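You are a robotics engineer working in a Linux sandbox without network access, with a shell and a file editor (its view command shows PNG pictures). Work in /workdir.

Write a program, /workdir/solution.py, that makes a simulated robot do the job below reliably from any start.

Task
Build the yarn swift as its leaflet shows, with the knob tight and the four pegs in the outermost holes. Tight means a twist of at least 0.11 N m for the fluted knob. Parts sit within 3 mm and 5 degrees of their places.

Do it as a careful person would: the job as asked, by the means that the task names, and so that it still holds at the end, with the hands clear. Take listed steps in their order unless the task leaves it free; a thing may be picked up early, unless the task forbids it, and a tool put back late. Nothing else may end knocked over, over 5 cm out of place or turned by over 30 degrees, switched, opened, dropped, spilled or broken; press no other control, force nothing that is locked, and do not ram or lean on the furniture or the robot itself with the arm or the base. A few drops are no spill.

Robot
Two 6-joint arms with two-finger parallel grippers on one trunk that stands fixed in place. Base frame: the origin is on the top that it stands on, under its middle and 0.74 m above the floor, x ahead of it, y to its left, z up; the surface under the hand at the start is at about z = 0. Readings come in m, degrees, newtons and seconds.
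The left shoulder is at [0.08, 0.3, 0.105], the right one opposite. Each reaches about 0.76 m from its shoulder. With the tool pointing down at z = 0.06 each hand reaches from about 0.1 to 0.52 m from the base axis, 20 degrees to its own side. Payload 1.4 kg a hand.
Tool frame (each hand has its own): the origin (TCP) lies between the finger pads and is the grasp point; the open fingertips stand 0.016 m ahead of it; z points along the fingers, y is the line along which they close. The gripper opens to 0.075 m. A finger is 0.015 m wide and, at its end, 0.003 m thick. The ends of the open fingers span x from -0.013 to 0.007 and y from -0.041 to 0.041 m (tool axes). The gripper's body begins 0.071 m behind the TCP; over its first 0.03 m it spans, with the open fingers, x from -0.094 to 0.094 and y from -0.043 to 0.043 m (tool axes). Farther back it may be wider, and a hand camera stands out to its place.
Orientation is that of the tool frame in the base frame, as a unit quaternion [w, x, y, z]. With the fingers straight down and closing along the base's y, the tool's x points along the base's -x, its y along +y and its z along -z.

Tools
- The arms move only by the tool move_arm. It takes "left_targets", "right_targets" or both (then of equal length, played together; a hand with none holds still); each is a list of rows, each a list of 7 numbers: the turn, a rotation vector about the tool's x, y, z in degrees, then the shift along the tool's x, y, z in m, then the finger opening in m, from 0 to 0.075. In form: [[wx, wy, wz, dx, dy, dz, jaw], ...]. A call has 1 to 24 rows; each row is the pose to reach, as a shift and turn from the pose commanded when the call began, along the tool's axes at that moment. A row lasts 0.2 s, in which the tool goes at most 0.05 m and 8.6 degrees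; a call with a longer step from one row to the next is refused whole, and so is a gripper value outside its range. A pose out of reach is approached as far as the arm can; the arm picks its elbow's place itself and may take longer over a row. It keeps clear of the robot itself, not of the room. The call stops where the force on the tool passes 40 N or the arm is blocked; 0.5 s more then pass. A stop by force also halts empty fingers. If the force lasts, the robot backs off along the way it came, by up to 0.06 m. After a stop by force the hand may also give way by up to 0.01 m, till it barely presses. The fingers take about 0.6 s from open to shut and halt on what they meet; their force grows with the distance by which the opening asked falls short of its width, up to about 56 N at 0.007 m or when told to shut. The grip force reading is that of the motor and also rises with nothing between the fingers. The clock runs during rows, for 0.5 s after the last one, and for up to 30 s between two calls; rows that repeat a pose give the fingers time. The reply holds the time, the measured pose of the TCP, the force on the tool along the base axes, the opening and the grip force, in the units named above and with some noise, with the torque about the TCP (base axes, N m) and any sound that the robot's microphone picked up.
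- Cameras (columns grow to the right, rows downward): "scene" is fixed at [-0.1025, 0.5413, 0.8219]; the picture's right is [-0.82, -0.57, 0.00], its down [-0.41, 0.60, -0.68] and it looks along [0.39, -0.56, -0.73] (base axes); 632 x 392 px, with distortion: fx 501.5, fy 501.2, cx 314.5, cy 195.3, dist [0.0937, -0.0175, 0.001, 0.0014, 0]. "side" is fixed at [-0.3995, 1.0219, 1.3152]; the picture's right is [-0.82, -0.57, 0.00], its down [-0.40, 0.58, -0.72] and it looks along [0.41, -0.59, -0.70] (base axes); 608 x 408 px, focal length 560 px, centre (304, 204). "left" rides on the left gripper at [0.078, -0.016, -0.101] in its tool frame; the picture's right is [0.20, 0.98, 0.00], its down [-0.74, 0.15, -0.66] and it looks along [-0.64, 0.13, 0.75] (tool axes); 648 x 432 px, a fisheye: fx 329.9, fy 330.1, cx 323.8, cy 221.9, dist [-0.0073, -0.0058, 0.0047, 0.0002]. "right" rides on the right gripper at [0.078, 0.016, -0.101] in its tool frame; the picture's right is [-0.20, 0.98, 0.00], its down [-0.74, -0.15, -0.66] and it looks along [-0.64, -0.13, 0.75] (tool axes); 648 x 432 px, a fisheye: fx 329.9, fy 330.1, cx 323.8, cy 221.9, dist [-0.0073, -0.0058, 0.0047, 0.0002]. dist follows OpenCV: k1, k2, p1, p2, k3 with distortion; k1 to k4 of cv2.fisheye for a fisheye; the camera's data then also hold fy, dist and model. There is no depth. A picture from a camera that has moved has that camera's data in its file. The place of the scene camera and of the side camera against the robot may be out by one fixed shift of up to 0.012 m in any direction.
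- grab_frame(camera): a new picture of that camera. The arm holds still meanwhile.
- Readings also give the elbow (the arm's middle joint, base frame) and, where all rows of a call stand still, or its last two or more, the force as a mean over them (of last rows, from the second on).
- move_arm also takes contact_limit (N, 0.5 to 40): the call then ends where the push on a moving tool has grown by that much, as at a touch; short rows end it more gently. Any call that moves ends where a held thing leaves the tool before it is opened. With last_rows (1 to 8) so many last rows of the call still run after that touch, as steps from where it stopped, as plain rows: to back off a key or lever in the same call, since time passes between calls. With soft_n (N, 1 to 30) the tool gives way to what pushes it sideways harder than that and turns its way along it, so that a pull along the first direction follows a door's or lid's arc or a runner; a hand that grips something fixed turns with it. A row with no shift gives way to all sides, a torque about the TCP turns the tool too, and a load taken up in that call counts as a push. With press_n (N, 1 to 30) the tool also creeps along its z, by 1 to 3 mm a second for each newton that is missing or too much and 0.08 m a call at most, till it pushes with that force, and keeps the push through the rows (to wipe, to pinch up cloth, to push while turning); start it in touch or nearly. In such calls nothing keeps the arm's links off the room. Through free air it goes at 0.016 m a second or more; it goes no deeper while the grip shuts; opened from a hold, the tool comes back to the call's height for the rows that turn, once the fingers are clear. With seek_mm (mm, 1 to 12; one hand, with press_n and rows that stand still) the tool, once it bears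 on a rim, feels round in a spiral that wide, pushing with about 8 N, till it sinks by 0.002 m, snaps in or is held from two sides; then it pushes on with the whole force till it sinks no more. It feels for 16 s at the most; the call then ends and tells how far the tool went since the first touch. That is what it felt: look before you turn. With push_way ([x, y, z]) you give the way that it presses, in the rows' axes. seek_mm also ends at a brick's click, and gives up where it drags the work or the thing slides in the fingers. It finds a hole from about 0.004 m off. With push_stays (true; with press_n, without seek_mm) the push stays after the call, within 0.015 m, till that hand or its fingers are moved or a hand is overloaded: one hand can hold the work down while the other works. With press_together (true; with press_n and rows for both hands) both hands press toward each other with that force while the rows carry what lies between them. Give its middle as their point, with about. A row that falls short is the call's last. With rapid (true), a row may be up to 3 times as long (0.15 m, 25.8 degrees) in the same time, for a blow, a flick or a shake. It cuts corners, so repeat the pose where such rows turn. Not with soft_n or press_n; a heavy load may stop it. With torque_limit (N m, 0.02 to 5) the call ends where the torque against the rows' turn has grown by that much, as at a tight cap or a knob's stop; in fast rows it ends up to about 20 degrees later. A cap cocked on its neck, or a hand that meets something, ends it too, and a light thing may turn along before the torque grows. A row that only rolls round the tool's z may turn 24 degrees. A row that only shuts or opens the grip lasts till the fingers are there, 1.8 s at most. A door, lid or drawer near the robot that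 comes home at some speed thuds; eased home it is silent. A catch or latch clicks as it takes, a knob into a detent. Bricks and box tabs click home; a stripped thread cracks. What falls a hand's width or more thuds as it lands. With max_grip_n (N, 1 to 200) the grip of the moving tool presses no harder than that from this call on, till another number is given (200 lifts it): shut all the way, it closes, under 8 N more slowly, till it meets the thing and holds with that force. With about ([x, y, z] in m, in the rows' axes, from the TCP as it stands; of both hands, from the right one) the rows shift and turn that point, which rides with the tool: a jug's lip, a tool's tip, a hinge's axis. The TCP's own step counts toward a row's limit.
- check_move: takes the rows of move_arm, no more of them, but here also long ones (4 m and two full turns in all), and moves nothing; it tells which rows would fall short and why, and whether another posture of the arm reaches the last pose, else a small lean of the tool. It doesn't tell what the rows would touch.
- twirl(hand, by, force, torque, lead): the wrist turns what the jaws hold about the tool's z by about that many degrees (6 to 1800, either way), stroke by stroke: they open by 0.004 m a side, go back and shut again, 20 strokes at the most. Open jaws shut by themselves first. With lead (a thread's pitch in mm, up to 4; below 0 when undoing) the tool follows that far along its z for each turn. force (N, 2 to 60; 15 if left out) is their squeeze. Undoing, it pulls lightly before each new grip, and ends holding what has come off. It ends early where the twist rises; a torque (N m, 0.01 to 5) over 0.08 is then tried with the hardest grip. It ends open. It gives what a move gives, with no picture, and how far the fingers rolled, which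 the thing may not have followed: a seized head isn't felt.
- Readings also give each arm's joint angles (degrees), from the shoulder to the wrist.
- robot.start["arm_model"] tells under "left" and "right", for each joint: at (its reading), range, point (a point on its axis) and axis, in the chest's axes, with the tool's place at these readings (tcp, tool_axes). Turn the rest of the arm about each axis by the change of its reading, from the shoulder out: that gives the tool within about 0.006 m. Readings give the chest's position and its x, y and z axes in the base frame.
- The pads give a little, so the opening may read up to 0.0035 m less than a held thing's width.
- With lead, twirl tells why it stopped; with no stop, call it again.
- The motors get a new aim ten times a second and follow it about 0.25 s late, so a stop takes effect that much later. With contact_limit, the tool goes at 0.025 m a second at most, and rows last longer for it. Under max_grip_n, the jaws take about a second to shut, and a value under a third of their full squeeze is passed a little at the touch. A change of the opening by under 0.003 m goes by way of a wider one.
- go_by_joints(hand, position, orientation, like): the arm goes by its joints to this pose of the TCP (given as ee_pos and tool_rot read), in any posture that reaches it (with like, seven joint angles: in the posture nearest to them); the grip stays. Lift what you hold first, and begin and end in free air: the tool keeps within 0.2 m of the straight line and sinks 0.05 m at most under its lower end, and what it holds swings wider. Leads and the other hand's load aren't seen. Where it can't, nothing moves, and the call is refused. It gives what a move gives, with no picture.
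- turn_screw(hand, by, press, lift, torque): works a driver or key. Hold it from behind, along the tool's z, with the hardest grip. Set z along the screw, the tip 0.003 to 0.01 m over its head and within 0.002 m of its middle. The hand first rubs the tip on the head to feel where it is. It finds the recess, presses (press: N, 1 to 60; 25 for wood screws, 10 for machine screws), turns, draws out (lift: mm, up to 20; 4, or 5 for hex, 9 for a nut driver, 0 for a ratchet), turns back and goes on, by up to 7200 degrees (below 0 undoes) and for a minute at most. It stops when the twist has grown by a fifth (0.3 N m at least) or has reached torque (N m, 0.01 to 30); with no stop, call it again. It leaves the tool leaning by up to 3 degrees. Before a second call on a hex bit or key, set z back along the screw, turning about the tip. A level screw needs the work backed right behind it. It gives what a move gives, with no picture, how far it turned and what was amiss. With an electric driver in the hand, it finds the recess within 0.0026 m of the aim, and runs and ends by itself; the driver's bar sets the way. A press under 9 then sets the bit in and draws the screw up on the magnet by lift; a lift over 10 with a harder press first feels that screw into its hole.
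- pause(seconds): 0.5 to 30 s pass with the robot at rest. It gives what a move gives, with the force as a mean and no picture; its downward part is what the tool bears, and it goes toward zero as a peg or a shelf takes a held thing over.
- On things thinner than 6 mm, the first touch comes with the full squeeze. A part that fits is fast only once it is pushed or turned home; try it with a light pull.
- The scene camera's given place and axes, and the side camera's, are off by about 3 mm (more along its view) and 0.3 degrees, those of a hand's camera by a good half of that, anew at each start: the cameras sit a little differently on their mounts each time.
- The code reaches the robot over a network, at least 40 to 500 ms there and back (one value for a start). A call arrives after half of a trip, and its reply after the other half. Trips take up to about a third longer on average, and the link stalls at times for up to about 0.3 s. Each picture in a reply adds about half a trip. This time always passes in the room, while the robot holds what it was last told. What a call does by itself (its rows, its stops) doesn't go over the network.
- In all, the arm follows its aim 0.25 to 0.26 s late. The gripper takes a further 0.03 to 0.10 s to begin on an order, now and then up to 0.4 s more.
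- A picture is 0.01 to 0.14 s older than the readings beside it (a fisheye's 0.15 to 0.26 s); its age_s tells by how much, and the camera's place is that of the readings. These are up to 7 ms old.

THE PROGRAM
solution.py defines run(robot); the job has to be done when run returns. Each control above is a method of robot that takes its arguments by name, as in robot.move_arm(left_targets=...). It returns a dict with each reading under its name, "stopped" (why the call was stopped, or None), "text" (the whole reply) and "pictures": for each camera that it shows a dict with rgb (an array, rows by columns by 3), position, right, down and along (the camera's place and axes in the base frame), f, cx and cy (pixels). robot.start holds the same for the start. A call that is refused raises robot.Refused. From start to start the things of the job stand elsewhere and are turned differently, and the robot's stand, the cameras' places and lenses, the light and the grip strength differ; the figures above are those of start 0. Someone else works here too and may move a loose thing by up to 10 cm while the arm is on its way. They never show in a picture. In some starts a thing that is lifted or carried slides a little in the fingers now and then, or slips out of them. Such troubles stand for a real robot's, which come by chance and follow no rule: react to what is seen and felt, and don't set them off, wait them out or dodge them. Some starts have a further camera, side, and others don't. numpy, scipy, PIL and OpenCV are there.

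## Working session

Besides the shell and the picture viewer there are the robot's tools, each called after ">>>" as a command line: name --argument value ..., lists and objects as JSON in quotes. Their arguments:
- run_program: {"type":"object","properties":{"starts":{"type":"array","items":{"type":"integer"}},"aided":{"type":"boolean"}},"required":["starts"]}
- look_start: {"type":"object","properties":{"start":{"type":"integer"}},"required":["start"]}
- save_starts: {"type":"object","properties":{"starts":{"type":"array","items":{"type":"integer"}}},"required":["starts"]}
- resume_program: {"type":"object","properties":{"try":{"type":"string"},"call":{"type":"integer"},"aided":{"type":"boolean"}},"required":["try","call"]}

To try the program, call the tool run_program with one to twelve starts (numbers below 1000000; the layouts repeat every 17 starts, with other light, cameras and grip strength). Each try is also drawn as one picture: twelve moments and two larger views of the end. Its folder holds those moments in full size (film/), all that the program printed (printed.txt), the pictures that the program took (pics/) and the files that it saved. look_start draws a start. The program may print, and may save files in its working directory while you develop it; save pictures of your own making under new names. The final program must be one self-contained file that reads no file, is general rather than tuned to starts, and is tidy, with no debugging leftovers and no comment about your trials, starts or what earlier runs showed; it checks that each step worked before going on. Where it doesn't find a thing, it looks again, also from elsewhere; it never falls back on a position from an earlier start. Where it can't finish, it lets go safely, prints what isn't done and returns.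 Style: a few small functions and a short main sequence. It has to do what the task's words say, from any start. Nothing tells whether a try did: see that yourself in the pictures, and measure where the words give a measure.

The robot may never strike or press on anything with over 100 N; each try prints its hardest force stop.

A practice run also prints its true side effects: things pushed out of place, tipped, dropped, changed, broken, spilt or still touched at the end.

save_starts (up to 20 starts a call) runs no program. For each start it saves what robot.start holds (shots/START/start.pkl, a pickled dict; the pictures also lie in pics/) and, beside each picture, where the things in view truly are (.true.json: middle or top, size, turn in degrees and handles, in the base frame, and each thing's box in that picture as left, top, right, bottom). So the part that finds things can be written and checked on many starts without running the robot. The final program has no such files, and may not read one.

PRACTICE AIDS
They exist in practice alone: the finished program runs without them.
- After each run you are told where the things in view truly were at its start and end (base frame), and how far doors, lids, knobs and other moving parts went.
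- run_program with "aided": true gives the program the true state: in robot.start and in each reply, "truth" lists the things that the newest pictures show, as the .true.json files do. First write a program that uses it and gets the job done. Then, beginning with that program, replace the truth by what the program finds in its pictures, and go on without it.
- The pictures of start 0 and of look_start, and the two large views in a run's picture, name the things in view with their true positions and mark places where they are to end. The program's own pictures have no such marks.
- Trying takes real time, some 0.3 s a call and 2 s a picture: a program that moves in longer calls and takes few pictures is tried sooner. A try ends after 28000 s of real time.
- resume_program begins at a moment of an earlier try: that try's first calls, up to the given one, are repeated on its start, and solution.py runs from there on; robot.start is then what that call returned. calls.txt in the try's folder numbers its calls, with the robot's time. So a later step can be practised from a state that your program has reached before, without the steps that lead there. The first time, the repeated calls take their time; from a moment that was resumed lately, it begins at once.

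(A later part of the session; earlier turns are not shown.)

```bash
cd /workdir/dev; ls; ls versions; wc -l src/*; cat src/10_geometry.py src/20_filter.py
```

```text
ba0.py
ba7.pkl
base.py
build.py
cal7.txt
col.py
ed.py
em0.py
exp.py
exp_body.py
exp_catch.py
exp_step.py
fing.py
fit0.py
geo.py
hook.py
kin0.py
lay.py
mask_left.npy
mask_right.npy
mkstate.py
mont.py
off.py
poses7.pkl
replay.py
resume.py
sol.py
src
t1.py
t2.py
t_al.py
t_det.py
t_dry.py
t_ev.py
t_fr.py
t_fr2.py
t_gl.py
t_ins.py
t_l5.py
t_l5b.py
t_lf.py
t_miss.py
t_mv.py
t_osc.py
t_osc2.py
t_peg.py
t_peg2.py
t_peg3.py
t_pl.py
t_px.py
t_rm.py
t_room.py
t_rooms.py
t_sag.py
t_seq.py
t_show.py
t_sl.py
t_x.py
t_y.py
t_z.py
tr.sh
versions
vis.py
v01.py
v02.py
v02b.py
v03.py
v04.py
v05.py
  234 src/10_geometry.py
  149 src/20_filter.py
  226 src/30_vision.py
  237 src/40_search.py
  539 src/50_plan.py
  233 src/60_motion.py
  348 src/70_job.py
 1966 total
"""Builds the yarn swift: spacer, crossed arms, washer and knob on the bolt, then the four pegs.

One Kalman filter holds the errors of both robot arms and the poses of all parts. It is fed by
fitting the outlines of the parts to the pictures of the hand cameras. Grips and paths are chosen
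against that model, and every step is looked at before the next one begins.
Lengths are in metres, angles in degrees, and poses are 4 x 4 matrices.
"""
from itertools import compress, islice
from operator import itemgetter

import cv2
import numpy as np
from numpy.linalg import inv, norm
from scipy.optimize import linear_sum_assignment
from scipy.spatial.distance import cdist
from scipy.spatial.transform import Rotation


class Trouble(Exception):
    """A step did not go as planned."""


# ---------------------------------------------------------------- poses and arm kinematics

X, Y, Z = range(3)


def shift(x=0.0, y=0.0, z=0.0):
    offset = np.stack(np.broadcast_arrays(x, y, z), -1)
    pose = np.tile(np.eye(4), offset.shape[:-1] + (1, 1))
    pose[..., :3, 3] = offset
    return pose


def turn(axis, degrees):
    angle, i, j = np.radians(degrees), (axis + 1) % 3, (axis + 2) % 3
    pose = np.tile(np.eye(4), np.shape(angle) + (1, 1))
    pose[..., i, i] = pose[..., j, j] = np.cos(angle)
    pose[..., j, i], pose[..., i, j] = np.sin(angle), -np.sin(angle)
    return pose


def apply(pose, points):
    return np.asarray(points) @ np.swapaxes(pose[..., :3, :3], -1, -2) + pose[..., None, :3, 3]


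def origin(pose):
    return pose[..., :3, 3]


def pose_of(position, axes):
    pose = shift(*position)
    pose[:3, :3] = axes
    return pose


def from_twist(twist):
    return pose_of(twist[:3], Rotation.from_rotvec(twist[3:], degrees=True).as_matrix())


def to_twist(pose):
    return np.r_[origin(pose), Rotation.from_matrix(pose[:3, :3]).as_rotvec(degrees=True)]


def adjoint(pose):
    """Maps a small twist in the axes of a pose to the axes of its parent."""
    axes, matrix = pose[:3, :3], np.zeros((6, 6))
    matrix[:3, :3] = matrix[3:, 3:] = axes
    matrix[:3, 3:] = np.radians(np.cross(origin(pose), axes.T).T)
    return matrix


def angle_of(y, x):
    return np.degrees(np.arctan2(y, x))


def heading_of(pose):
    return angle_of(pose[..., Y, X], pose[..., X, X])


def laid_flat(pose):
    return shift(*origin(pose)[:2]) @ turn(Z, heading_of(pose))


def wrap(degrees):
    return (degrees + 180) % 360 - 180


def ramp(value, zero, one):
    return np.clip((value - zero) / (one - zero), 0, 1)


DOWN = turn(Y, 180)
LINKS = [(np.eye(4), Z), (shift(0.02), Y), (shift(z=0.264) @ turn(Y, -90), Y),
         (shift(0.245, 0, 0.06) @ turn(Y, -90), Y), (shift(z=-0.074), X), (DOWN, Z)]
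FLANGE = shift(0.044, 0, 0.1662)
JOINT_LOW = np.array([-148, -88, 28, -88, -88, -118])
JOINT_HIGH = np.array([148, 118, 175, 88, 88, 118])


def link_poses(joints):
    """The poses of the six links and of the tool, seen from the shoulder."""
    poses = [np.eye(4)]
    for k, (link, axis) in enumerate(LINKS):
        poses.append(poses[-1] @ link @ turn(axis, joints[..., k]))
    return poses[1:] + [poses[-1] @ FLANGE]


def joints_for(tool):
    """The joint angles for a tool pose seen from the shoulder; NaN where it is too far."""
    wrist = origin(tool @ inv(FLANGE))
    yaw = angle_of(wrist[..., 1], wrist[..., 0])
    axes = turn(Z, -yaw) @ tool
    pitch = angle_of(-axes[..., 0, 2], -axes[..., 2, 2])
    swing = np.degrees(np.arcsin(np.clip(axes[..., 1, 2], -1, 1)))
    roll = angle_of(axes[..., 1, 0], axes[..., 1, 1])
    out = np.hypot(wrist[..., 0], wrist[..., 1]) - 0.02 + 0.074 * np.sin(np.radians(pitch))
    up = wrist[..., 2] + 0.074 * np.cos(np.radians(pitch))
    upper, fore = 0.264, np.hypot(0.245, 0.06)
    cosine = (out ** 2 + up ** 2 - upper ** 2 - fore ** 2) / (2 * upper * fore)
    bend = np.arccos(np.where(abs(cosine) <= 1, cosine, np.nan))
    shoulder = angle_of(out, up) - angle_of(fore * np.sin(bend), upper + fore * np.cos(bend))
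    elbow = np.degrees(bend) + angle_of(0.06, 0.245)
    return np.stack([yaw, shoulder, elbow, pitch + 180 - shoulder - elbow, swing, roll], -1)


# ---------------------------------------------------------------- shapes of the parts

def ring(radius, count, height=0.0):
    angle = (np.arange(count) + 0.5) * 2 * np.pi / count
    return np.stack([radius * np.cos(angle), radius * np.sin(angle), np.full(count, height)], 1)


def densify(polygon, step=0.001):
    closed = np.vstack([polygon, polygon[:1]])
    along = np.r_[0, np.cumsum(norm(np.diff(closed, axis=0), axis=1))]
    stops = np.arange(0, along[-1], step)
    return np.stack([np.interp(stops, along, closed[:, k]) for k in range(3)], 1)


class Solid:
    """A box with rounded upright corners and rounded edges: a bar, a drum or a ball."""

    def __init__(self, colour, length, width, bottom, top, corner, edge=0.0, lobes=None):
        self.colour, self.corner, self.edge = colour, corner, edge
        self.middle = np.array([0, 0, (bottom + top) / 2])
        self.half = np.array([length, width, top - bottom]) / 2
        self.core = self.half - [corner, corner, edge]
        level = ring(1, 96)
        plan = np.sign(level) * self.core + (corner - edge) * level
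        if lobes is not None:
            centres = ring(corner - lobes, 6)
            plan = centres[np.argmax(level @ centres.T, 1)] + (lobes - edge) * level
        rise = np.radians(np.r_[-90:0:15, -1, 1, 15:91:15])[:, None, None]
        height = (np.sign(rise) * self.core[Z] + edge * np.sin(rise)) * [0, 0, 1]
        self.vertices = (self.middle + plan + edge * np.cos(rise) * level + height).reshape(-1, 3)

    def distance(self, points):
        x, y, z = np.moveaxis(abs(points - self.middle) - self.core, -1, 0)
        flat = np.hypot(np.maximum(x, 0), np.maximum(y, 0)) + np.minimum(np.maximum(x, y), 0)
        flat -= self.corner - self.edge
        inside = np.minimum(np.maximum(flat, z), 0)
        return np.hypot(np.maximum(flat, 0), np.maximum(z, 0)) + inside - self.edge

    def depth(self, eye, rays):
        """How far the rays go till they meet this solid; infinite where they miss it."""
        along = rays @ (self.middle - eye)
        near = np.flatnonzero(norm(eye + along[:, None] * rays - self.middle, axis=1) < norm(self.half))
        depth, gone = np.full(len(rays), np.inf), np.maximum(along[near] - norm(self.half), 0)
        for _ in range(12 if len(near) else 0):
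            gap = self.distance(eye + gone[:, None] * rays[near])
            gone = gone + gap
            depth[near] = np.where(gap < 0.001, gone, np.inf)
        return depth

    def outline(self, eye):
        ahead = self.middle + np.clip(eye - self.middle, -self.half, self.half) - eye + 1e-9
        right = np.cross(ahead, [0.48, 0.6, 0.64])
        seen = (self.vertices - eye) @ np.array([right, np.cross(ahead, right) / norm(ahead), ahead]).T
        hull = cv2.convexHull(np.float32(1000 * seen[:, :2] / seen[:, 2:]), returnPoints=False)
        return densify(self.vertices[hull[:, 0]])


class Hole:
    """The rim of a hole in a top face or in the floor of a notch; with a depth, what is seen through the hole."""

    def __init__(self, colour, radius, x, height, depth=0.0, notch=0.0):
        self.colour, self.radius, self.depth, self.notch = colour, radius, depth, notch
        self.middle, self.rim = np.array([x, 0, height]), ring(radius, 64)

    def outline(self, eye):
        def sight_lines_at(height):
            return eye + (points - eye) * ((height - eye[Z]) / (points[:, Z] - eye[Z]))[:, None]

        eye = eye - self.middle
        wall_seen = self.rim @ eye < self.radius ** 2
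        points = self.rim - np.outer(wall_seen, [0, 0, self.depth])
        seen = norm(sight_lines_at(np.where(wall_seen, 0, -self.depth))[:, :2], axis=1) < 1.001 * self.radius
        seen &= abs(sight_lines_at(self.notch)[:, X]) < BAR_WIDTH / 2
        return self.middle + points[seen & (eye[Z] > 0.37 * norm(eye))]


def drum(colour, radius, bottom, top, edge=0.0, lobes=None):
    return Solid(colour, 2 * radius, 2 * radius, bottom, top, radius, edge, lobes)


def turned(colour, *profile):
    """A convex piece from the lathe, given by pairs of radius and height in mm."""
    radii, heights = np.array(profile).T / 1000
    solid = drum(colour, radii.max(), heights.min(), heights.max(), np.ptp(radii))
    solid.vertices = np.vstack([ring(radius, 96, height) for radius, height in zip(radii, heights)])
    return solid


def bar_shapes(notch):
    holes = [Hole("light wood", 0.0052, x, 0.02) for x in BAR_HOLES]
    return [Solid("light wood", 0.44, BAR_WIDTH, 0, 0.02, 0.008, 0.0015),
            Hole("light wood", 0.0052, 0, 0.02 - notch, notch=notch)] + holes


BAR_WIDTH, BAR_HOLES = 0.0337, (0.2, -0.2, 0.16, -0.16, 0.12, -0.12)
BLOCK_HOLES = (-0.0675, -0.0225, 0.0225, 0.0675)
BOLT_TOP = 0.09
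SHAPES = {
    "foot": [drum("dark wood", 0.08, 0, 0.026, 0.008), drum(None, 0.005, 0.026, BOLT_TOP)],
    "lower arm": bar_shapes(0.01),
    "upper arm": bar_shapes(0.0),
    "block": [Solid("light wood", 0.19, 0.05, 0, 0.024, 0.004, 0.002)],
    "spacer": [drum("black", 0.0238, 0, 0.022, 0.0005)],
    "washer": [drum("white", 0.0186, 0, 0.008, 0.001), Hole("white", 0.0055, 0, 0.0075, 0.007)],
    "knob": [drum("red", 0.018, 0.007, 0.026, 0.002, lobes=0.004), drum("red", 0.0097, 0, 0.007)],
    "peg": [turned("dark wood", (7.95, 15), (6.8, 107)), turned("dark wood", (4.2, 0), (4.85, 1.5), (4.85, 15)),
            turned("dark wood", (6.8, 107), (10.4, 113.3), (10.4, 118.3), (6.1, 125))],
}


# ---------------------------------------------------------------- what is known about the poses

def spread(x=0.0, y=0.0, z=0.0, rx=0.0, ry=0.0, rz=0.0):
    """Standard deviations of a pose along and about its own axes, given in mm and degrees."""
    return np.array([x / 1000, y / 1000, z / 1000, rx, ry, rz])


class Belief:
    """An error-state Kalman filter over a tree of frames."""

    SIZE = 6 * 32

    def __init__(self):
        self.frames, self.covariance = [], np.zeros((self.SIZE, self.SIZE))

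    def save(self):
        return self.covariance.copy(), [(frame.parent, frame.offset) for frame in self.frames]

    def restore(self, saved, correction=None):
        self.covariance = saved[0].copy()
        for frame, (parent, offset) in zip(self.frames, saved[1]):
            frame.parent, frame.offset = parent, offset
            if correction is not None and correction[frame.rows].any():
                frame.offset = offset @ from_twist(correction[frame.rows])

    def posterior(self, information):
        covariance = np.linalg.solve(np.eye(self.SIZE) + self.covariance @ information, self.covariance)
        return (covariance + covariance.T) / 2

    def observe(self, frame, reference, pose, deviation):
        """Takes in that the frame has this pose in the reference; a deviation of 0 leaves it open."""
        weight = np.where(deviation > 0, 1 / np.maximum(deviation, 1e-9) ** 2, 0)
        rows = inv(adjoint(frame.pose)) @ (frame.jacobian() - reference.jacobian())
        miss = to_twist(inv(frame.pose) @ reference.pose @ pose)
        self.covariance = self.posterior(rows.T * weight @ rows)
        self.restore(self.save(), self.covariance @ (rows.T * weight @ miss))


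class Frame:
    """A pose in the tree: that of its parent, then a given step, then an uncertain offset."""

    def __init__(self, belief, parent, given=np.eye(4), deviation=spread()):
        self.belief, self.given = belief, given
        self.rows = slice(6 * len(belief.frames), 6 * len(belief.frames) + 6)
        belief.frames.append(self)
        self.reset(parent, np.eye(4), deviation)

    @property
    def pose(self):
        step = self.given @ self.offset
        return self.parent.pose @ step if self.parent else step

    def jacobian(self):
        matrix = self.parent.jacobian() if self.parent else np.zeros((6, Belief.SIZE))
        matrix[:, self.rows] = adjoint(self.pose)
        return matrix

    def rides_on(self, other):
        return self is other or (self.parent is not None and self.parent.rides_on(other))

    def reset(self, parent, offset, deviation):
        self.parent, self.offset = parent, offset
        self.loosen(deviation, keep=0.0)

    def loosen(self, deviation, keep=1.0):
        covariance = self.belief.covariance
        covariance[self.rows] *= keep
        covariance[:, self.rows] *= keep
        covariance[self.rows, self.rows] += np.diag(deviation ** 2)

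    def jostle(self, deviation):
        """Like loosen, but along and about the axes of the parent."""
        change = inv(adjoint(self.offset)) * deviation
        self.belief.covariance[self.rows, self.rows] += change @ change.T

    def attach(self, parent):
        """Changes the parent and keeps the pose and all that is known about it."""
        change = np.eye(Belief.SIZE)
        change[self.rows] = inv(adjoint(self.pose)) @ (self.jacobian() - parent.jacobian())
        self.belief.covariance = change @ self.belief.covariance @ change.T
        self.offset, self.parent = inv(parent.pose) @ self.pose, parent


class Part(Frame):
    """A part of the kit. It has no parent as long as its place is not known."""

    def __init__(self, belief, kind):
        super().__init__(belief, None)
        self.become(kind)

    def become(self, kind):
        self.kind, self.shapes = kind, SHAPES[kind]
        self.solids = [shape for shape in self.shapes if isinstance(shape, Solid)]
        self.is_long = self.solids[0].half[X] > self.solids[0].half[Y]


class Arm:
    """The model of one robot arm, with the errors of its base, its joints and its camera."""

    PLAY = spread(0.7, 0.7, 0.7, 0.2, 0.2, 0.2)

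    def __init__(self, table, name, start):
        belief, self.name, self.side = table.belief, name, 1 if name == "left" else -1
        self.stand = shift(0.06, 0.3 * self.side, 0.105)
        self.park = np.array([0, 0.17, 0.2, 0, 30, 0])
        self.base = link = Frame(belief, table, self.stand, spread(13, 6, 7, 0.5, 1, 0.4))
        self.links = []
        for (_, axis), error in zip(LINKS, (0.5, 0.7, 0.8, 3, 2, 2.5)):
            link = Frame(belief, link, deviation=error * np.eye(6)[3 + axis])
            self.links.append(link)
        self.tool = Frame(belief, link, FLANGE, self.PLAY)
        tool = self.read_tool(start)
        self.mount = inv(tool) @ camera_pose(start["pictures"][name])
        self.camera = Frame(belief, self.tool, self.mount, spread(1.5, 1.5, 1.5, 0.25, 0.25, 0.25))
        self.joints = joints_for(inv(self.stand) @ tool)
        self.note(tool)
        belief.observe(self.tool, table, tool, spread(4, 4, 4))

    def read_tool(self, reply):
        w, x, y, z = reply[self.name + "_tool_rot"]
        return pose_of(reply[self.name + "_ee_pos"], Rotation.from_quat([x, y, z, w]).as_matrix())

    def note(self, read_tool):
        self.latest = read_tool
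        self.take(read_tool)

    def take(self, read_tool):
        """Follows a reading. The farther the arm has gone, the less is known of its play."""
        joints = joints_for(inv(self.stand) @ read_tool)
        keep = 0.99 * np.exp(-norm(joints - self.joints) / 25)
        self.joints = joints
        for frame, (link, axis), angle in zip(self.links, LINKS, joints):
            frame.given = link @ turn(axis, angle)
        self.tool.offset = from_twist(keep * to_twist(self.tool.offset))
        self.tool.loosen(np.sqrt(1 - keep ** 2) * self.PLAY, keep)

    def errors(self):
        return np.array([to_twist(frame.offset)[3 + axis] for frame, (_, axis) in zip(self.links, LINKS)])

    def readings_at(self, tools):
        """What the joints read when the tool truly has these poses."""
        return joints_for(inv(self.base.pose) @ tools @ inv(self.tool.offset)) - self.errors()


def camera_pose(picture):
    axes = np.array([picture["right"], picture["down"], picture["along"]]).T
    return pose_of(picture["position"], Rotation.from_matrix(axes).as_matrix())
```

```bash
cd /workdir/dev; cat src/70_job.py
```

```text
# ---------------------------------------------------------------- taking and putting

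def grasp(hand, part, grip, handling):
    hand.travel(shift(z=handling.lift) @ part.pose @ grip, handling.opening)
    for height, tolerance in ((0.025, 0.003), (0, 0.001)):
        watch(hand, part)
        hand.settle(shift(z=height) @ part.pose @ grip, tolerance)
    hand.set_jaw(0.0)
    if not handling.fits(hand.width):
        raise Trouble(f"the grip on the {part.kind} is {1000 * hand.width:.0f} mm wide")


def release(hand, opening, rise):
    """Takes the strain off the arm, opens the fingers and goes up."""
    hand.glide(hand.pose)
    hand.bias = np.zeros(6)
    hand.set_jaw(opening)
    hand.rise(rise)


def pick(hand, part, grip):
    world, handling, tool = hand.world, HANDLING[part.kind], hand.arm.tool
    grasp(hand, part, grip, handling)
    raised = shift(z=handling.lift) @ part.pose @ grip
    part.attach(tool)
    part.jostle(spread(0.7, 2, 0.5, 1, 1, 2))
    part.loosen(spread(rz=15 * (part is world.knob)))
    world.belief.observe(tool, part, grip, spread(0, 0.3, 0, 0.5 * (part.kind != "peg"), 0, 0.5 * (handling is BAR)))
    hand.settle(raised, 0.004)
    hand.look()
    check_hold(hand)


def tool_above(part, seat, height):
    """The pose of the tool that holds a part this high above a seat."""
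    return shift(z=height) @ seat.pose @ inv(part.offset)


def offset_from(seat, part):
    return origin(inv(seat.pose) @ part.pose)


def align(hand, part, seat, tolerance):
    """Looks and corrects, till the part is just above the entry of its seat."""
    for k in range(5):
        watch(hand, seat.parent)
        miss = norm(offset_from(seat, part)[:2])
        above = 0.006 if miss < 0.01 else 0.012
        hand.settle(tool_above(part, seat, seat.entry + above), tolerance, origin(part.offset))
        if k and miss < 0.001 + 2 * tolerance:
            return
    raise Trouble(f"the {part.kind} does not come in line with its place")


def lower_to(hand, goal, seat, tilt=0.1):
    """Lowers the part in the hand, and sees how high above its seat it has stayed."""
    hand.glide(goal, 0.25)
    expect_play(hand.world, hand.world.base_of(seat.parent), tilt)
    hand.look()
    check_hold(hand)
    return offset_from(seat, hand.load)[Z]


def wiggle(seed):
    """Small shifts and rocking turns about a point in a part, which swell and fade."""
    time = np.linspace(0, 2 * np.pi, 25)
    phases = np.random.default_rng(seed).uniform(0, 2 * np.pi, (5, 1))
    x, y, yaw, roll, pitch = np.sin(np.outer([2.3, 1.7, 2.5, 1, 1.3], time) + phases) * np.sin(time / 2) ** 0.4
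    rocking = turn(Z, 3 * yaw) @ turn(X, 3 * roll) @ turn(Y, 3 * pitch)
    return shift(0.006 * x, 0.006 * y, 0.015) @ rocking @ shift(z=-0.015)


def slide_down(hand, part, seat):
    """Lowers a part stroke by stroke. Where it catches, the hand wiggles it."""
    height, catches = offset_from(seat, part)[Z], 0
    while catches < 9:
        before, aim = height, height - 0.014 if height > 0.017 else -0.003
        height = lower_to(hand, tool_above(part, seat, aim), seat)
        if aim < 0 and height < 0.0035:
            return
        if height > before - 0.004:
            hand.follow(tool_above(part, seat.moved(wiggle(catches)), max(height - 0.008, -0.003)), 0.3)
            height, catches = offset_from(seat, part)[Z], catches + 1
    raise Trouble(f"the {part.kind} does not go down")


def plug_in(hand, peg, seat):
    """Sets a peg in its hole. If it stands on the rim instead, the touch shows how far off the aim was."""
    aim = seat
    for _ in range(3):
        align(hand, peg, aim, 0.0005)
        if (lower_to(hand, tool_above(peg, aim, 0.006), seat, tilt=2) < 0.011
                and lower_to(hand, shift(z=-0.008) @ hand.pose, seat, tilt=2) < 0.0055):
            return
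        hand.world.belief.observe(peg, seat.parent, seat.offset @ shift(z=seat.entry), spread(z=0.5))
        aim = aim.moved(shift(*np.clip(-0.6 * offset_from(seat, peg)[:2], -0.002, 0.002)))
        hand.rise(0.025)
    raise Trouble("the peg does not find its hole")


def put(hand, part, seat):
    hand.travel(tool_above(part, seat, seat.hover))
    if seat.parent is hand.world.table:
        hand.glide(tool_above(part, seat, -0.003), 0.2)
    elif part.kind == "peg":
        plug_in(hand, part, seat)
    else:
        align(hand, part, seat, 0.001)
        slide_down(hand, part, seat)
    release(hand, HANDLING[part.kind].opening, seat.hover)
    check_seat(hand, part, seat)


def check_seat(hand, part, seat):
    """Sees that a part which was let go sits in its place."""
    world, on_table = hand.world, seat.parent is hand.world.table
    part.reset(seat.parent, seat.offset, world.LYING if on_table else spread(0.5, 0.5, 3, 1.5, 1.5, 3))
    expect_play(world, world.base_of(part))
    hand.look()
    miss = to_twist(inv(seat.offset) @ part.offset)
    if not hand.saw(part, 0.3) or miss[Z] > 0.003 or norm(miss[3:5]) > 6:
        raise Trouble(f"the {part.kind} does not sit in its place")
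    if not on_table:
        world.belief.observe(part, seat.parent, seat.offset, spread(0.3, 0.3, 0.3, 1, 1))


def recover(hand, part, top):
    """After a failed step the hand rises to this height; if it has lost the part, it looks for it."""
    handling = HANDLING[part.kind]
    held = hand.load is part and handling.fits(hand.width)
    lost = not held and (hand.load is part or hand.jaw == 0 and hand.width < 0.002 and part.kind != "peg")
    if lost:
        part.reset(None, part.pose, spread())
    if not held:
        hand.set_jaw(handling.opening)
    if top > origin(hand.pose)[Z]:
        hand.rise(top - origin(hand.pose)[Z])
    expect_play(hand.world, hand.world.foot)
    if lost:
        search(hand, part, [], origin(part.pose))


def bring(world, hands, part, goals):
    """Takes a part to one of these seats, by way of a stopover if need be; with no seats, puts it down."""
    failures = in_this_grip = 0
    for _ in range(20):
        arm, grip, seat, spin = plan_move(world, part, goals if in_this_grip < 3 else [], failures)
        hand, taking = hands[arm], part.parent is not arm.tool
        start = seat_of(part) if taking else seat.moved(spin)
        top = origin(start.pose @ grip)[Z] + start.hover + 0.01
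        try:
            if taking:
                pick(hand, part, grip)
            else:
                put(hand, part, start)
                if seat in goals or not goals:
                    return
        except Trouble as trouble:
            print(f"Trying again, because {trouble}.")
            failures, in_this_grip = failures + 1, in_this_grip + 1
            recover(hand, part, top)
        in_this_grip *= hand.load is part
        if failures > 8:
            break
    raise Trouble(f"the {part.kind} could not be put in its place")


def drag(world, hands, part, end):
    """Slides a thing along the table to a pose. The hand bears most of the weight of the heavy foot."""
    margin, arm, handling, grip = plan_drag(world, part, end)
    if margin < 0:
        raise Trouble(f"there is no room to slide the {part.kind}")
    hand, relief = hands[arm], 0.018 if part is world.foot else 0.004
    try:
        grasp(hand, part, grip, handling)
        hand.follow(shift(z=relief) @ slides(part.pose, end[None])[:, 0] @ grip, 0.2)
        part.reset(world.table, laid_flat(hand.pose @ inv(grip)), world.LYING)
    finally:
        release(hand, handling.opening, handling.lift)
    watch(hand, part)


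# ---------------------------------------------------------------- the steps of the leaflet

def pull_out(world, hands):
    """Slides the parts that are hard to lift where they lie to where there is room."""
    for part in (world.spacer, world.lower, world.upper, world.washer, world.knob):
        if part.parent is world.table and ease_of_lifting(world, part, part.pose[None]) < SNUG:
            if (end := choose_pull(world, part)) is not None:
                drag(world, hands, part, end)


def make_room(world, hands):
    """Moves the foot and the small parts, if the steps to come would be cramped. Gives the foot's site."""
    site = choose_site(world)
    for part in (world.washer, world.knob):
        if not world.upper.rides_on(world.foot) and (places := better_places(world, part, site)):
            bring(world, hands, part, places)
    if not stands_at(world, site):
        if world.lower.rides_on(world.foot):
            drag(world, hands, world.foot, site)
        else:
            bring(world, hands, world.foot, [table_seat(world, site)])
    return site


def stack(world, hands, part):
    pull_out(world, hands)
    site = world.foot.pose if part is world.spacer else make_room(world, hands)
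    bring(world, hands, part, [bolt_seat(world, part, heading_of(site))])


PITCH, KNOB_SEATED, KNOB_OPENING = 0.00125, 0.0775, 0.058
WRIST_GIVE, FIRM_TWIST = 5.7, 0.4  # degrees for each N m, and N m


def plan_stroke(world):
    """The arm, the grip and the headings of the longest roomy stroke that turns the knob clockwise."""
    headings, best = np.arange(360, -360, -5), (0,)
    for arm in world.arms:
        space = Space(world, arm, [world.foot], floor=0.07)
        for tilt in (5, 10, 0, 15, 20, 25):
            grip = shift(z=0.1) @ turn(Y, -tilt) @ DOWN
            tools = shift(*origin(world.foot.pose)) @ turn(Z, headings) @ grip
            margins = np.minimum(space.margin(tools, 0.06), space.margin(shift(z=0.03) @ tools, 0.06))
            for degrees in (180, 120, 60):
                windows = np.lib.stride_tricks.sliding_window_view(margins, degrees // 5 + 1).min(1)
                score = min(windows.max(), 0.012) * (1 + degrees / 180)
                if score > best[0]:
                    best = score, arm, grip, headings[np.argmax(windows):][:degrees // 5 + 1]
    if best[0] < FEASIBLE:
        raise Trouble("no hand can turn the knob")
    return best[1:]


def turn_knob(hand, grip, headings):
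    """One stroke and back. Gives the twist at its end, as told by the lag of the soft wrist."""
    knob = hand.world.knob

    def tools(headings):
        return shift(*origin(knob.pose)[:2]) @ turn(Z, headings) @ grip

    def heading():
        return headings[0] + 20 - (headings[0] + 20 - heading_of(hand.pose @ inv(grip))) % 360

    watch(hand, knob)
    hand.settle(tools(headings[0]), 0.0015)
    hand.set_jaw(0.0)
    if not HANDLING["knob"].fits(hand.width):
        raise Trouble("the knob is not in the hand")
    begin = heading()
    if hand.follow(tools(headings), 0.8, torque_limit=0.2):
        hand.follow(tools([heading() - 5]), 0.3)
    twist, turned = (hand.command - hand.bias - hand.arm.joints)[5] / WRIST_GIVE, heading() - begin
    knob.offset = knob.offset @ turn(Z, turned) @ shift(z=PITCH * turned / 360)
    knob.loosen(spread(0.1, 0.1, 0.5, 0, 0, 10))
    hand.set_jaw(KNOB_OPENING)
    if twist < FIRM_TWIST:
        hand.follow(tools(np.r_[heading(), headings[headings > heading()][::-1]]))
    return twist


def tighten_knob(world, hands):
    """Turns the knob down stroke by stroke, till it sits on the washer and takes a firm twist."""
    for _ in range(4):
        if not world.knob.rides_on(world.foot):
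            stack(world, hands, world.knob)
        arm, grip, headings = plan_stroke(world)
        hand = hands[arm]
        try:
            hand.travel(shift(*origin(world.knob.pose)[:2], 0.03) @ turn(Z, headings[0]) @ grip, KNOB_OPENING)
            for _ in range(3000 // (headings[0] - headings[-1])):
                if turn_knob(hand, grip, headings) >= FIRM_TWIST:
                    hand.rise(0.03)
                    watch(hand, world.knob)
                    if origin(world.knob.offset)[Z] > KNOB_SEATED + 0.003:
                        raise Trouble("the knob sticks before it is down")
                    return
        except Trouble as trouble:
            print(f"Trying again, because {trouble}.")
            recover(hand, world.knob, 0.13)
    raise Trouble("the knob does not get tight")


def set_pegs(world, hands):
    """Fills the outermost holes, sharing out the pegs so that the moves are roomy."""
    for _ in pegs_to_do(world)[0]:
        make_room(world, hands)
        pegs, holes = pegs_to_do(world)
        direct, _ = rate_pegs(world, pegs, holes)
        rows, columns = linear_sum_assignment(unease(np.maximum(direct, 0)))
        k = np.argmax(direct[rows, columns])
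        bring(world, hands, pegs[rows[k]], [holes[columns[k]]])
    if pegs_to_do(world)[0]:
        raise Trouble("a peg is not in its hole")


def put_down(world, hands):
    for hand in hands.values():
        if hand.load:
            bring(world, hands, hand.load, [])


def attempt(world, hands, step):
    """Does a step. If it fails and no part is lost, it is begun anew with empty hands."""
    for tries_left in (2, 1, 0):
        try:
            return step(world, hands)
        except Trouble as trouble:
            if not tries_left or len(world.known()) < len(world.parts):
                raise
            print(f"Beginning the step anew, because {trouble}.")
            put_down(world, hands)


def let_go(world, hands):
    """Puts down what a hand still holds and takes both hands away."""
    for action in [lambda: put_down(world, hands)] + [hand.park for hand in hands.values()]:
        try:
            action()
        except (Trouble, hands[world.arms[0]].robot.Refused) as trouble:
            print(f"The hands are not clear, because {trouble}.")


STEPS = {"finding the parts": survey,
         "the spacer": lambda world, hands: stack(world, hands, world.spacer),
         "the lower arm": lambda world, hands: stack(world, hands, world.lower),
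         "the upper arm": lambda world, hands: stack(world, hands, world.upper),
         "the washer": lambda world, hands: stack(world, hands, world.washer),
         "the knob": tighten_knob,
         "the pegs": set_pegs}


def run(robot):
    world, left_to_do = World(robot.start), list(STEPS)
    hands = {arm: Hand(robot, world, arm) for arm in world.arms}
    left, right = hands.values()
    left.partner, right.partner = right, left
    try:
        while left_to_do:
            attempt(world, hands, STEPS[left_to_do[0]])
            del left_to_do[0]
        print("The yarn swift is built.")
    except (Trouble, robot.Refused) as trouble:
        print(f"Stopped, because {trouble}. Not done: {', '.join(left_to_do)}.")
    let_go(world, hands)
```

```bash
cd /workdir/dev; cat src/60_motion.py; cat hook.py; cat build.py
```

```text
# ---------------------------------------------------------------- moving an arm

SLIDES = sorted(((depth, pitch) for depth in (0, 0.003, 0.006, 0.01, -0.004) for pitch in range(-16, 17, 4)),
                key=lambda slide: np.hypot(1000 * slide[0], slide[1]))
BOB = shift(z=np.array([0.003, 0.003, 0, 0]))


class Hand:
    """Moves one arm. Goals are true poses of the tool; the commands make up for its errors and its lag."""

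    def __init__(self, robot, world, arm):
        self.robot, self.world, self.arm, self.partner = robot, world, arm, None
        self.command, self.bias = arm.joints, np.zeros(6)
        self.jaw = self.width = 0.075
        self.view, self.traces, self.parked = None, [], False

    @property
    def pose(self):
        return self.arm.tool.pose

    @property
    def load(self):
        return next((part for part in self.world.parts if part.parent is self.arm.tool), None)

    def send(self, joints, **options):
        """One call with a row for each set of joint angles. Gives the reason if it ended early."""
        steps = inv(link_poses(self.command)[-1]) @ link_poses(joints)[-1]
        rows = [[*np.roll(to_twist(step), 3).tolist(), self.jaw] for step in steps]
        reply = self.robot.move_arm(**{self.arm.name + "_targets": rows}, **options)
        self.arm.note(self.arm.read_tool(reply))
        self.width, self.parked = reply[self.arm.name + "_gripper_width"], False
        stopped = reply["stopped"] or next((key for key in reply if "out of reach" in key), "")
        self.command = self.arm.joints if stopped else joints[-1]
        return stopped

    def aims(self, tools):
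        joints = self.arm.readings_at(tools) + self.bias
        if np.isnan(joints).any():
            raise Trouble(f"a pose is out of the {self.arm.name} arm's reach")
        return np.clip(joints, JOINT_LOW - 1, JOINT_HIGH + 1)

    def follow(self, tools, pace=1.0, **options):
        """Goes through poses that lie close together. Gives the reason if it ended early."""
        joints = np.vstack([self.command, self.aims(tools)])
        poses = link_poses(joints)[-1]
        steps = np.array([to_twist(step) for step in inv(poses[:-1]) @ poses[1:]])
        effort = np.maximum(norm(steps[:, :3], axis=1) / 0.035, norm(steps[:, 3:], axis=1) / 7) / pace
        gone = np.r_[0, np.cumsum(effort + 1e-9)]
        stops = np.r_[np.linspace(0, gone[-1], int(gone[-1]) + 2)[1:], gone[-1], gone[-1]]
        rows = np.stack([np.interp(stops, gone, angles) for angles in joints.T], 1)
        for call in np.array_split(rows, (len(rows) + 23) // 24):
            if stopped := self.send(call, **options):
                return stopped

    def pass_by(self, postures, pace=1.0):
        corners = np.vstack([posture_of(self.arm, self.pose), postures])
        if stopped := self.follow(tool_at(self.arm, between(corners, 20)), pace):
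            raise Trouble(f"the {self.arm.name} arm was stopped ({stopped})")

    def glide(self, goal, pace=0.4):
        self.pass_by(posture_of(self.arm, goal), pace)

    def settle(self, goal, tolerance, tip=(0, 0, 0)):
        """Goes straight to a pose and works off the lag till the tip, a point that rides with the tool, is there.
        Small bobs free the joints of their friction."""
        self.glide(goal)
        for k in range(6):
            if norm((apply(self.pose, [tip]) - apply(goal, [tip])) * [1, 1, 0.5]) < tolerance:
                break
            lag = np.clip(self.arm.readings_at(goal) - self.arm.joints, -1.5, 1.5) * (k > 0)
            self.bias = np.clip(self.bias + lag - 0.6 * np.clip(lag, -0.3, 0.3), -3, 3)
            if stopped := self.send(self.aims(BOB @ goal)):
                raise Trouble(f"the {self.arm.name} arm was stopped ({stopped})")

    def rise(self, height):
        """Goes straight up by this much, or as far as the arm reaches."""
        tools = shift(z=np.linspace(0, height, 20)) @ self.pose
        joints = self.arm.readings_at(tools)
        reached = np.cumprod(((joints > JOINT_LOW - 1) & (joints < JOINT_HIGH + 1)).all(1)) > 0
        if reached.any():
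            self.follow(tools[reached], 0.4)

    def has_room_at(self, tool):
        load = self.load and moved(tool @ self.load.offset, balls_of(self.load))
        return Space(self.world, self.arm, [self.load]).margin(tool[None], self.width, load)[0] > 0.01

    def pass_to(self, goal, jaw=None):
        """Goes to a pose by a free path."""
        part = self.load
        if part is None:
            self.jaw, self.bias = self.jaw if jaw is None else jaw, np.zeros(6)
        path = plan_path(Space(self.world, self.arm, [part]), self.pose, goal, self.width if part else self.jaw,
                         part and moved(part.offset, balls_of(part)))
        if path is None:
            raise Trouble(f"the {self.arm.name} arm finds no free path")
        corners, margin = path
        self.pass_by(corners, (0.6 if part else 1) * margin / ROOMY)

    def park(self):
        if not self.parked:
            self.arm.park = choose_park(self.world, self.arm)
            self.pass_to(tool_at(self.arm, self.arm.park))
            self.parked = True

    def travel(self, goal, jaw=None):
        """Goes to a pose, after the other hand has made way."""
        self.partner.park()
        self.pass_to(goal, jaw)

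    def set_jaw(self, jaw):
        self.jaw = jaw
        self.send(np.tile(self.command, (3, 1)))

    def snap(self):
        picture = self.robot.grab_frame(camera=self.arm.name)["pictures"][self.arm.name]
        self.view = View(self.arm, picture, self.width, self.view and self.view.table)
        return self.view

    def look(self):
        """Takes in a new picture. The part in the hand may have slid; a peg is light and does so only on the way."""
        world, before, view = self.world, self.view, self.snap()
        if part := self.load:
            part.jostle(spread(0.05, 0.03, 0.05, 0.05, 0.15, 0.05))
            if part.kind != "peg" or norm(origin(view.read_tool - before.read_tool)) > 0.02:
                slides = [shift(*-depth * self.pose[Z, :3]) @ turn(Y, pitch) for depth, pitch in SLIDES]
                world.second_guess(part, view, slides, spread(1.5, 0.3, 1.5, 0.7, 2, 0.7),
                                   0.3 if part.kind == "peg" else 0.15)
        self.traces = digest(world.belief, view, world.known(), world.known())

    def saw(self, part, least=0.45):
        """Whether the last picture showed the part where it is thought to be, as far as it was in view."""
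        traces = of_part(self.traces, part)
        return support(traces)[1] < 10 or share(traces) >= least


# ---------------------------------------------------------------- looking for the parts

HOME = np.array([0, 0.17, 0.21, 0, 20, 0])
SURVEY = np.array([[-5, 0.17, 0.21, -15, 20, 0], [-30, 0.17, 0.168, 15, 3, 0], [-55, 0.17, 0.21, 15, 20, 0],
                   [-80, 0.17, 0.168, -15, 3, 0], [0, 0.17, 0.168, 15, 3, 0], [0, 0.17, 0.21, 45, 20, 0]])


def mirrored(arm, postures):
    return postures * [arm.side, 1, 1, arm.side, 1, arm.side]


def survey(world, hands):
    """Draws both hands up and in, looks over the table with each, and finds the parts and the walls."""
    for hand in hands.values():
        bearing, distance = posture_of(hand.arm, hand.pose)[:2]
        hand.jaw = 0.0
        hand.pass_by([[bearing, distance - 0.04, 0.19, 0, 20, 0], HOME + [bearing, 0, 0, 0, 0, 0], HOME])
    views = []
    for hand in hands.values():
        for posture in mirrored(hand.arm, SURVEY):
            hand.pass_by(posture)
            views.append(hand.snap())
        hand.pass_by(HOME)
    missing = [part for part in world.parts[:7] if not world.find(part, views)]
    for part in missing:
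        world.map_room(views)
        search(hand, part, views, origin(world.foot.pose))
    world.tell_arms_apart(views)
    world.map_room(views)


def viewpoints(hand, place):
    """Poses to look from: at a place from several sides, then all around. A hand that carries something
    begins with steps up and aside."""
    if hand.load:
        yield from filter(hand.has_room_at, shift(*ring(0.06, 6, 0.06)[[0, 3, 1, 4, 2, 5]].T) @ hand.pose)
    back, height, tilt = np.array([[0.1, 0.17, 12], [0, 0.13, 0], [0.05, 0.1, 0], [0.2, 0.17, 20]]).T
    for heading in posture_of(hand.arm, shift(*place))[0] + np.array([0, 75, -75, 35, -35]):
        tools = shift(*place[:2]) @ turn(Z, heading) @ shift(-back, 0, height) @ turn(Y, -tilt) @ DOWN
        yield from islice(filter(hand.has_room_at, tools), 1)
    yield from filter(hand.has_room_at, tool_at(hand.arm, [[b, 0.25, 0.2, 0, 20, 0] for b in (0, -35, 35, -70, 70)]))


def search(hand, part, views, place):
    """Takes further pictures till the part is found."""
    both = sorted([hand, hand.partner], key=lambda each: norm(origin(each.arm.stand) - place))
    for hand in [hand] if hand.load else both:
        for tool in viewpoints(hand, place):
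            hand.travel(tool)
            hand.look()
            views.append(hand.view)
            if hand.world.find(part, views):
                return
    raise Trouble(f"the {part.kind} is not to be found")


def expect_play(world, base, tilt=0.1):
    """Allows for what a thing on the table may have moved since the last look. The arms on the bolt may
    have spun, and lie level unless they are pressed."""
    base.loosen(spread(2, 2, 0, 0, 0, 1))
    for bar, height, spin in ((world.lower, STACK["lower arm"], 2), (world.upper, 0, 1)):
        if base is world.foot and bar.rides_on(base):
            level = shift(z=height) @ turn(Z, heading_of(bar.offset))
            bar.reset(bar.parent, level, spread(0.2, 0.2, 0.1, tilt, tilt, spin))


def catch_up(hand, base):
    """If the last picture does not show a thing on the table as it was, finds out where it is now."""
    world, riders = hand.world, [trace for trace in hand.traces if trace.part.rides_on(base)]
    lost = share(riders) < 0.75 and not hand.saw(base, 0.75 if "arm" in base.kind else 0.45)
    lost = lost and not world.find(base, [hand.view])
    cross = base is world.foot and world.lower.rides_on(base)
    if lost:
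        search(hand, base, [hand.view], origin(base.pose))
    if cross and not (hand.saw(world.lower) and hand.saw(world.upper)):
        spins = turn(Z, sorted(range(-180, 180, 6), key=abs))
        world.second_guess(world.lower, hand.view, spins, spread(0.3, 0.3, 0.1, 0.5, 0.5, 3))
    if lost:
        raise Trouble(f"the {base.kind} had to be looked for")


def check_hold(hand):
    if (load := hand.load) and not (HANDLING[load.kind].fits(hand.width) and hand.saw(load)):
        raise Trouble(f"the {load.kind} does not lie well in the hand")


def watch(hand, part):
    """Looks at a part that should lie still, and at the part in the hand. Gives up the step if one is astray."""
    base, before = hand.world.base_of(part), part.pose
    expect_play(hand.world, base)
    hand.look()
    catch_up(hand, base)
    change = to_twist(inv(before) @ part.pose)
    if norm(change[:3]) > 0.02 or abs(change[5]) > 6 and part.kind.endswith("arm"):
        raise Trouble(f"the {part.kind} is not where it was")
    check_hold(hand)


# ================================================================ development hook
import pickle as _pickle, time as _time, traceback as _tb, inspect as _inspect
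_KIND={'swift foot':'foot','thick spacer':'spacer','nylon washer':'washer','lower swift arm':'lower arm','upper swift arm':'upper arm','swift peg':'peg','fluted knob':'knob','peg block':'block'}
_MID={'foot':0.045,'spacer':0.011,'washer':0.004,'lower arm':0.01,'upper arm':0.01,'peg':0.0627,'knob':0.013,'block':0.012}
class _Rec:
    def __init__(s,robot):
        s.robot,s.start,s.Refused,s.log,s.n,s.last,s.truth=robot,robot.start,robot.Refused,[],0,robot.start,None
        s.f=open('trace.txt','w'); s.t0=_time.time()
    def _do(s,name,kw):
        if s.n>850 or _time.time()-s.t0>2500: raise RuntimeError('call limit')
        r=getattr(s.robot,name)(**kw); s.n+=1
        s.log.append((name,kw,{k:({c:{a:b for a,b in p.items() if a!='rgb'} for c,p in v.items()} if k=='pictures' else v) for k,v in r.items()}))
        if name=='move_arm': s.last=r
        else: s.truth=r.get('truth')
        return r
    def move_arm(s,**kw): return s._do('move_arm',kw)
    def grab_frame(s,**kw): return s._do('grab_frame',kw)
    def say(s,*a): print('%3d %5.0f'%(s.n,s.last.get('time_s',0)),*a,file=s.f,flush=True)
_v=lambda x,k=1000,f='%.1f':'['+' '.join(f%(k*a) for a in np.ravel(x))+']'
def _where(): return '>'.join([f.function for f in _inspect.stack(0)[2:9] if f.function in('survey','search','pick','drag','align','slide_down','plug_in','check_seat','recover','turn_knob','park','travel','settle','set_jaw','rise')][::-1])
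_send,_look,_run,_pick,_put,_find,_recover=Hand.send,Hand.look,run,pick,put,World.find,recover
def _send2(h,joints,**o):
    r=_send(h,joints,**o); R=h.robot; n=h.arm.name; L=R.last
    extra=[l for l in L['text'].split('\n') if any(w in l for w in ('leant','sound','heard','reach','thud','click','crack'))]
    R.say(n[0],_where(),len(joints),'tcp',_v(origin(h.pose)),'lag',_v(joints[-1]-h.arm.joints,1),'miss',_v(origin(link_poses(h.arm.joints)[-1])-origin(link_poses(joints[-1]-h.bias)[-1])),'w %.1f'%(1000*h.width),*(['tq',_v(L[n+'_wrist_torque'],1,'%.2f')] if 'knob' in _where() else []),r or '',*extra)
    return r
def _errors(h,parts):
    out=[]
    for p in parts:
        c=apply(p.pose,[[0,0,_MID[p.kind]]])[0]; T=[t for t in h.robot.truth or [] if _KIND.get(t['name'])==p.kind]
        if T:
            t=min(T,key=lambda t:norm(c-t['centre'])); out.append('%s err %s tilt %.1f/%s'%(p.kind,_v(c-t['centre']),np.degrees(np.arccos(min(1,p.pose[2,2]))),t.get('tilt'))+(' yaw %.1f'%(wrap(2*(heading_of(p.pose)-t['yaw']))/2) if 'arm' in p.kind else ''))
    return out
def _look2(h):
    W=h.world; W.debug=None; _look(h); T=h.traces
    sh=' '.join('%s%s%d/%d'%(p.kind[:3],'*' if p is h.load else '',100*share(of_part(T,p)),support(of_part(T,p))[1]) for p in W.parts if of_part(T,p))
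    P=[p for p in dict.fromkeys(_FOCUS) if p.rides_on(W.table) and p is not W.table]
    ex=[]
    if h.load:
        ex=['guess %d %.2f'%W.debug if W.debug else '','inhand',_v(origin(h.load.offset))]
        if _SEAT: ex+=['off',_v(origin(h.load.pose)-origin(_SEAT[0].pose))]
    h.robot.say('  LOOK',_where(),sh,*ex,*_errors(h,P))
_FOCUS=[];_SEAT=[];_TRIES=[]
def _pick2(hand,part,grip):
    _FOCUS[:]=[part]; _SEAT[:]=[]
    hand.robot.say('=== PICK',part.kind,hand.arm.name,_v(origin(part.pose)),'posture',_v(posture_of(hand.arm,part.pose@grip),1,'%.2f')); return _pick(hand,part,grip)
def _put2(hand,part,seat):
    _FOCUS[:]=[part,seat.parent]; _SEAT[:]=[seat]
    hand.robot.say('=== PUT',part.kind,hand.arm.name,_v(origin(seat.pose)),'posture',_v(posture_of(hand.arm,seat.pose@inv(part.offset)),1,'%.2f')); return _put(hand,part,seat)
_drag=drag
def drag(world,hands,part,end):
    _FOCUS[:]=[part]; _SEAT[:]=[]; _R.say('=== DRAG',part.kind,_v(origin(part.pose)),'by',_v(to_twist(inv(part.pose)@end)*[1000,1000,1000,1,1,1],1)); return _drag(world,hands,part,end)
_choose_site=choose_site
def choose_site(W):
    s=_choose_site(W); _R.say('  SITE %.2f/%d'%W.debug,_v(origin(s)-origin(W.foot.pose)),'margins',_v(W.margins,1000,'%.0f')); return s
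_turn_knob=turn_knob
def turn_knob(hand,*a):
    world=hand.world; _FOCUS[:]=[world.knob,world.foot,world.lower]; r=_turn_knob(hand,*a); _R.say('  TWIST %.2f knob z %.1f'%(r,1000*origin(world.knob.offset)[2])); return r
def _find2(W,part,views):
    r=_find(W,part,views); _R.say('  FIND',part.kind,r,len(views),_v(W.debug,1,'%.2f'),_v(origin(part.pose))); return r
Hand.send,Hand.look,pick,put,World.find=_send2,_look2,_pick2,_put2,_find2
def print(*a,**k):
    import builtins
    if 'file' in k: return builtins.print(*a,**k)
    _R.say('!!!',*a)
    if a[0].startswith(('Trying','Beginning')): _TRIES.append('%d:%s'%(_R.n,a[0].split('because the ')[-1][:40]))
    else: builtins.print(_R.n,*a)
def run(robot):
    global _R
    _R=_Rec(robot); t0=_time.time()
    try: _run(_R)
    except Exception: print(_tb.format_exc()[-900:])
    st={k:({c:dict(p) for c,p in v.items()} if k=='pictures' else v) for k,v in robot.start.items()}
    _pickle.dump((st,_R.log),open('log.pkl','wb'))
    print('retries %d'%len(_TRIES),*_TRIES[:3],'calls',_R.n,'sim %.0f'%_R.last.get('time_s',0),'real %.0f'%(_time.time()-t0))
import glob,sys
src=''.join(open(f).read() for f in sorted(glob.glob('/workdir/dev/src/*.py')))
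open('/workdir/dev/sol.py','w').write(src)
if len(sys.argv)>1:
    extra=''.join(open(f if f[0]=='/' else '/workdir/dev/'+f).read() for f in sys.argv[1:] if f!='clean')
    open('/workdir/solution.py','w').write(src+extra)
print(len(src.split('\n')),'lines')
```

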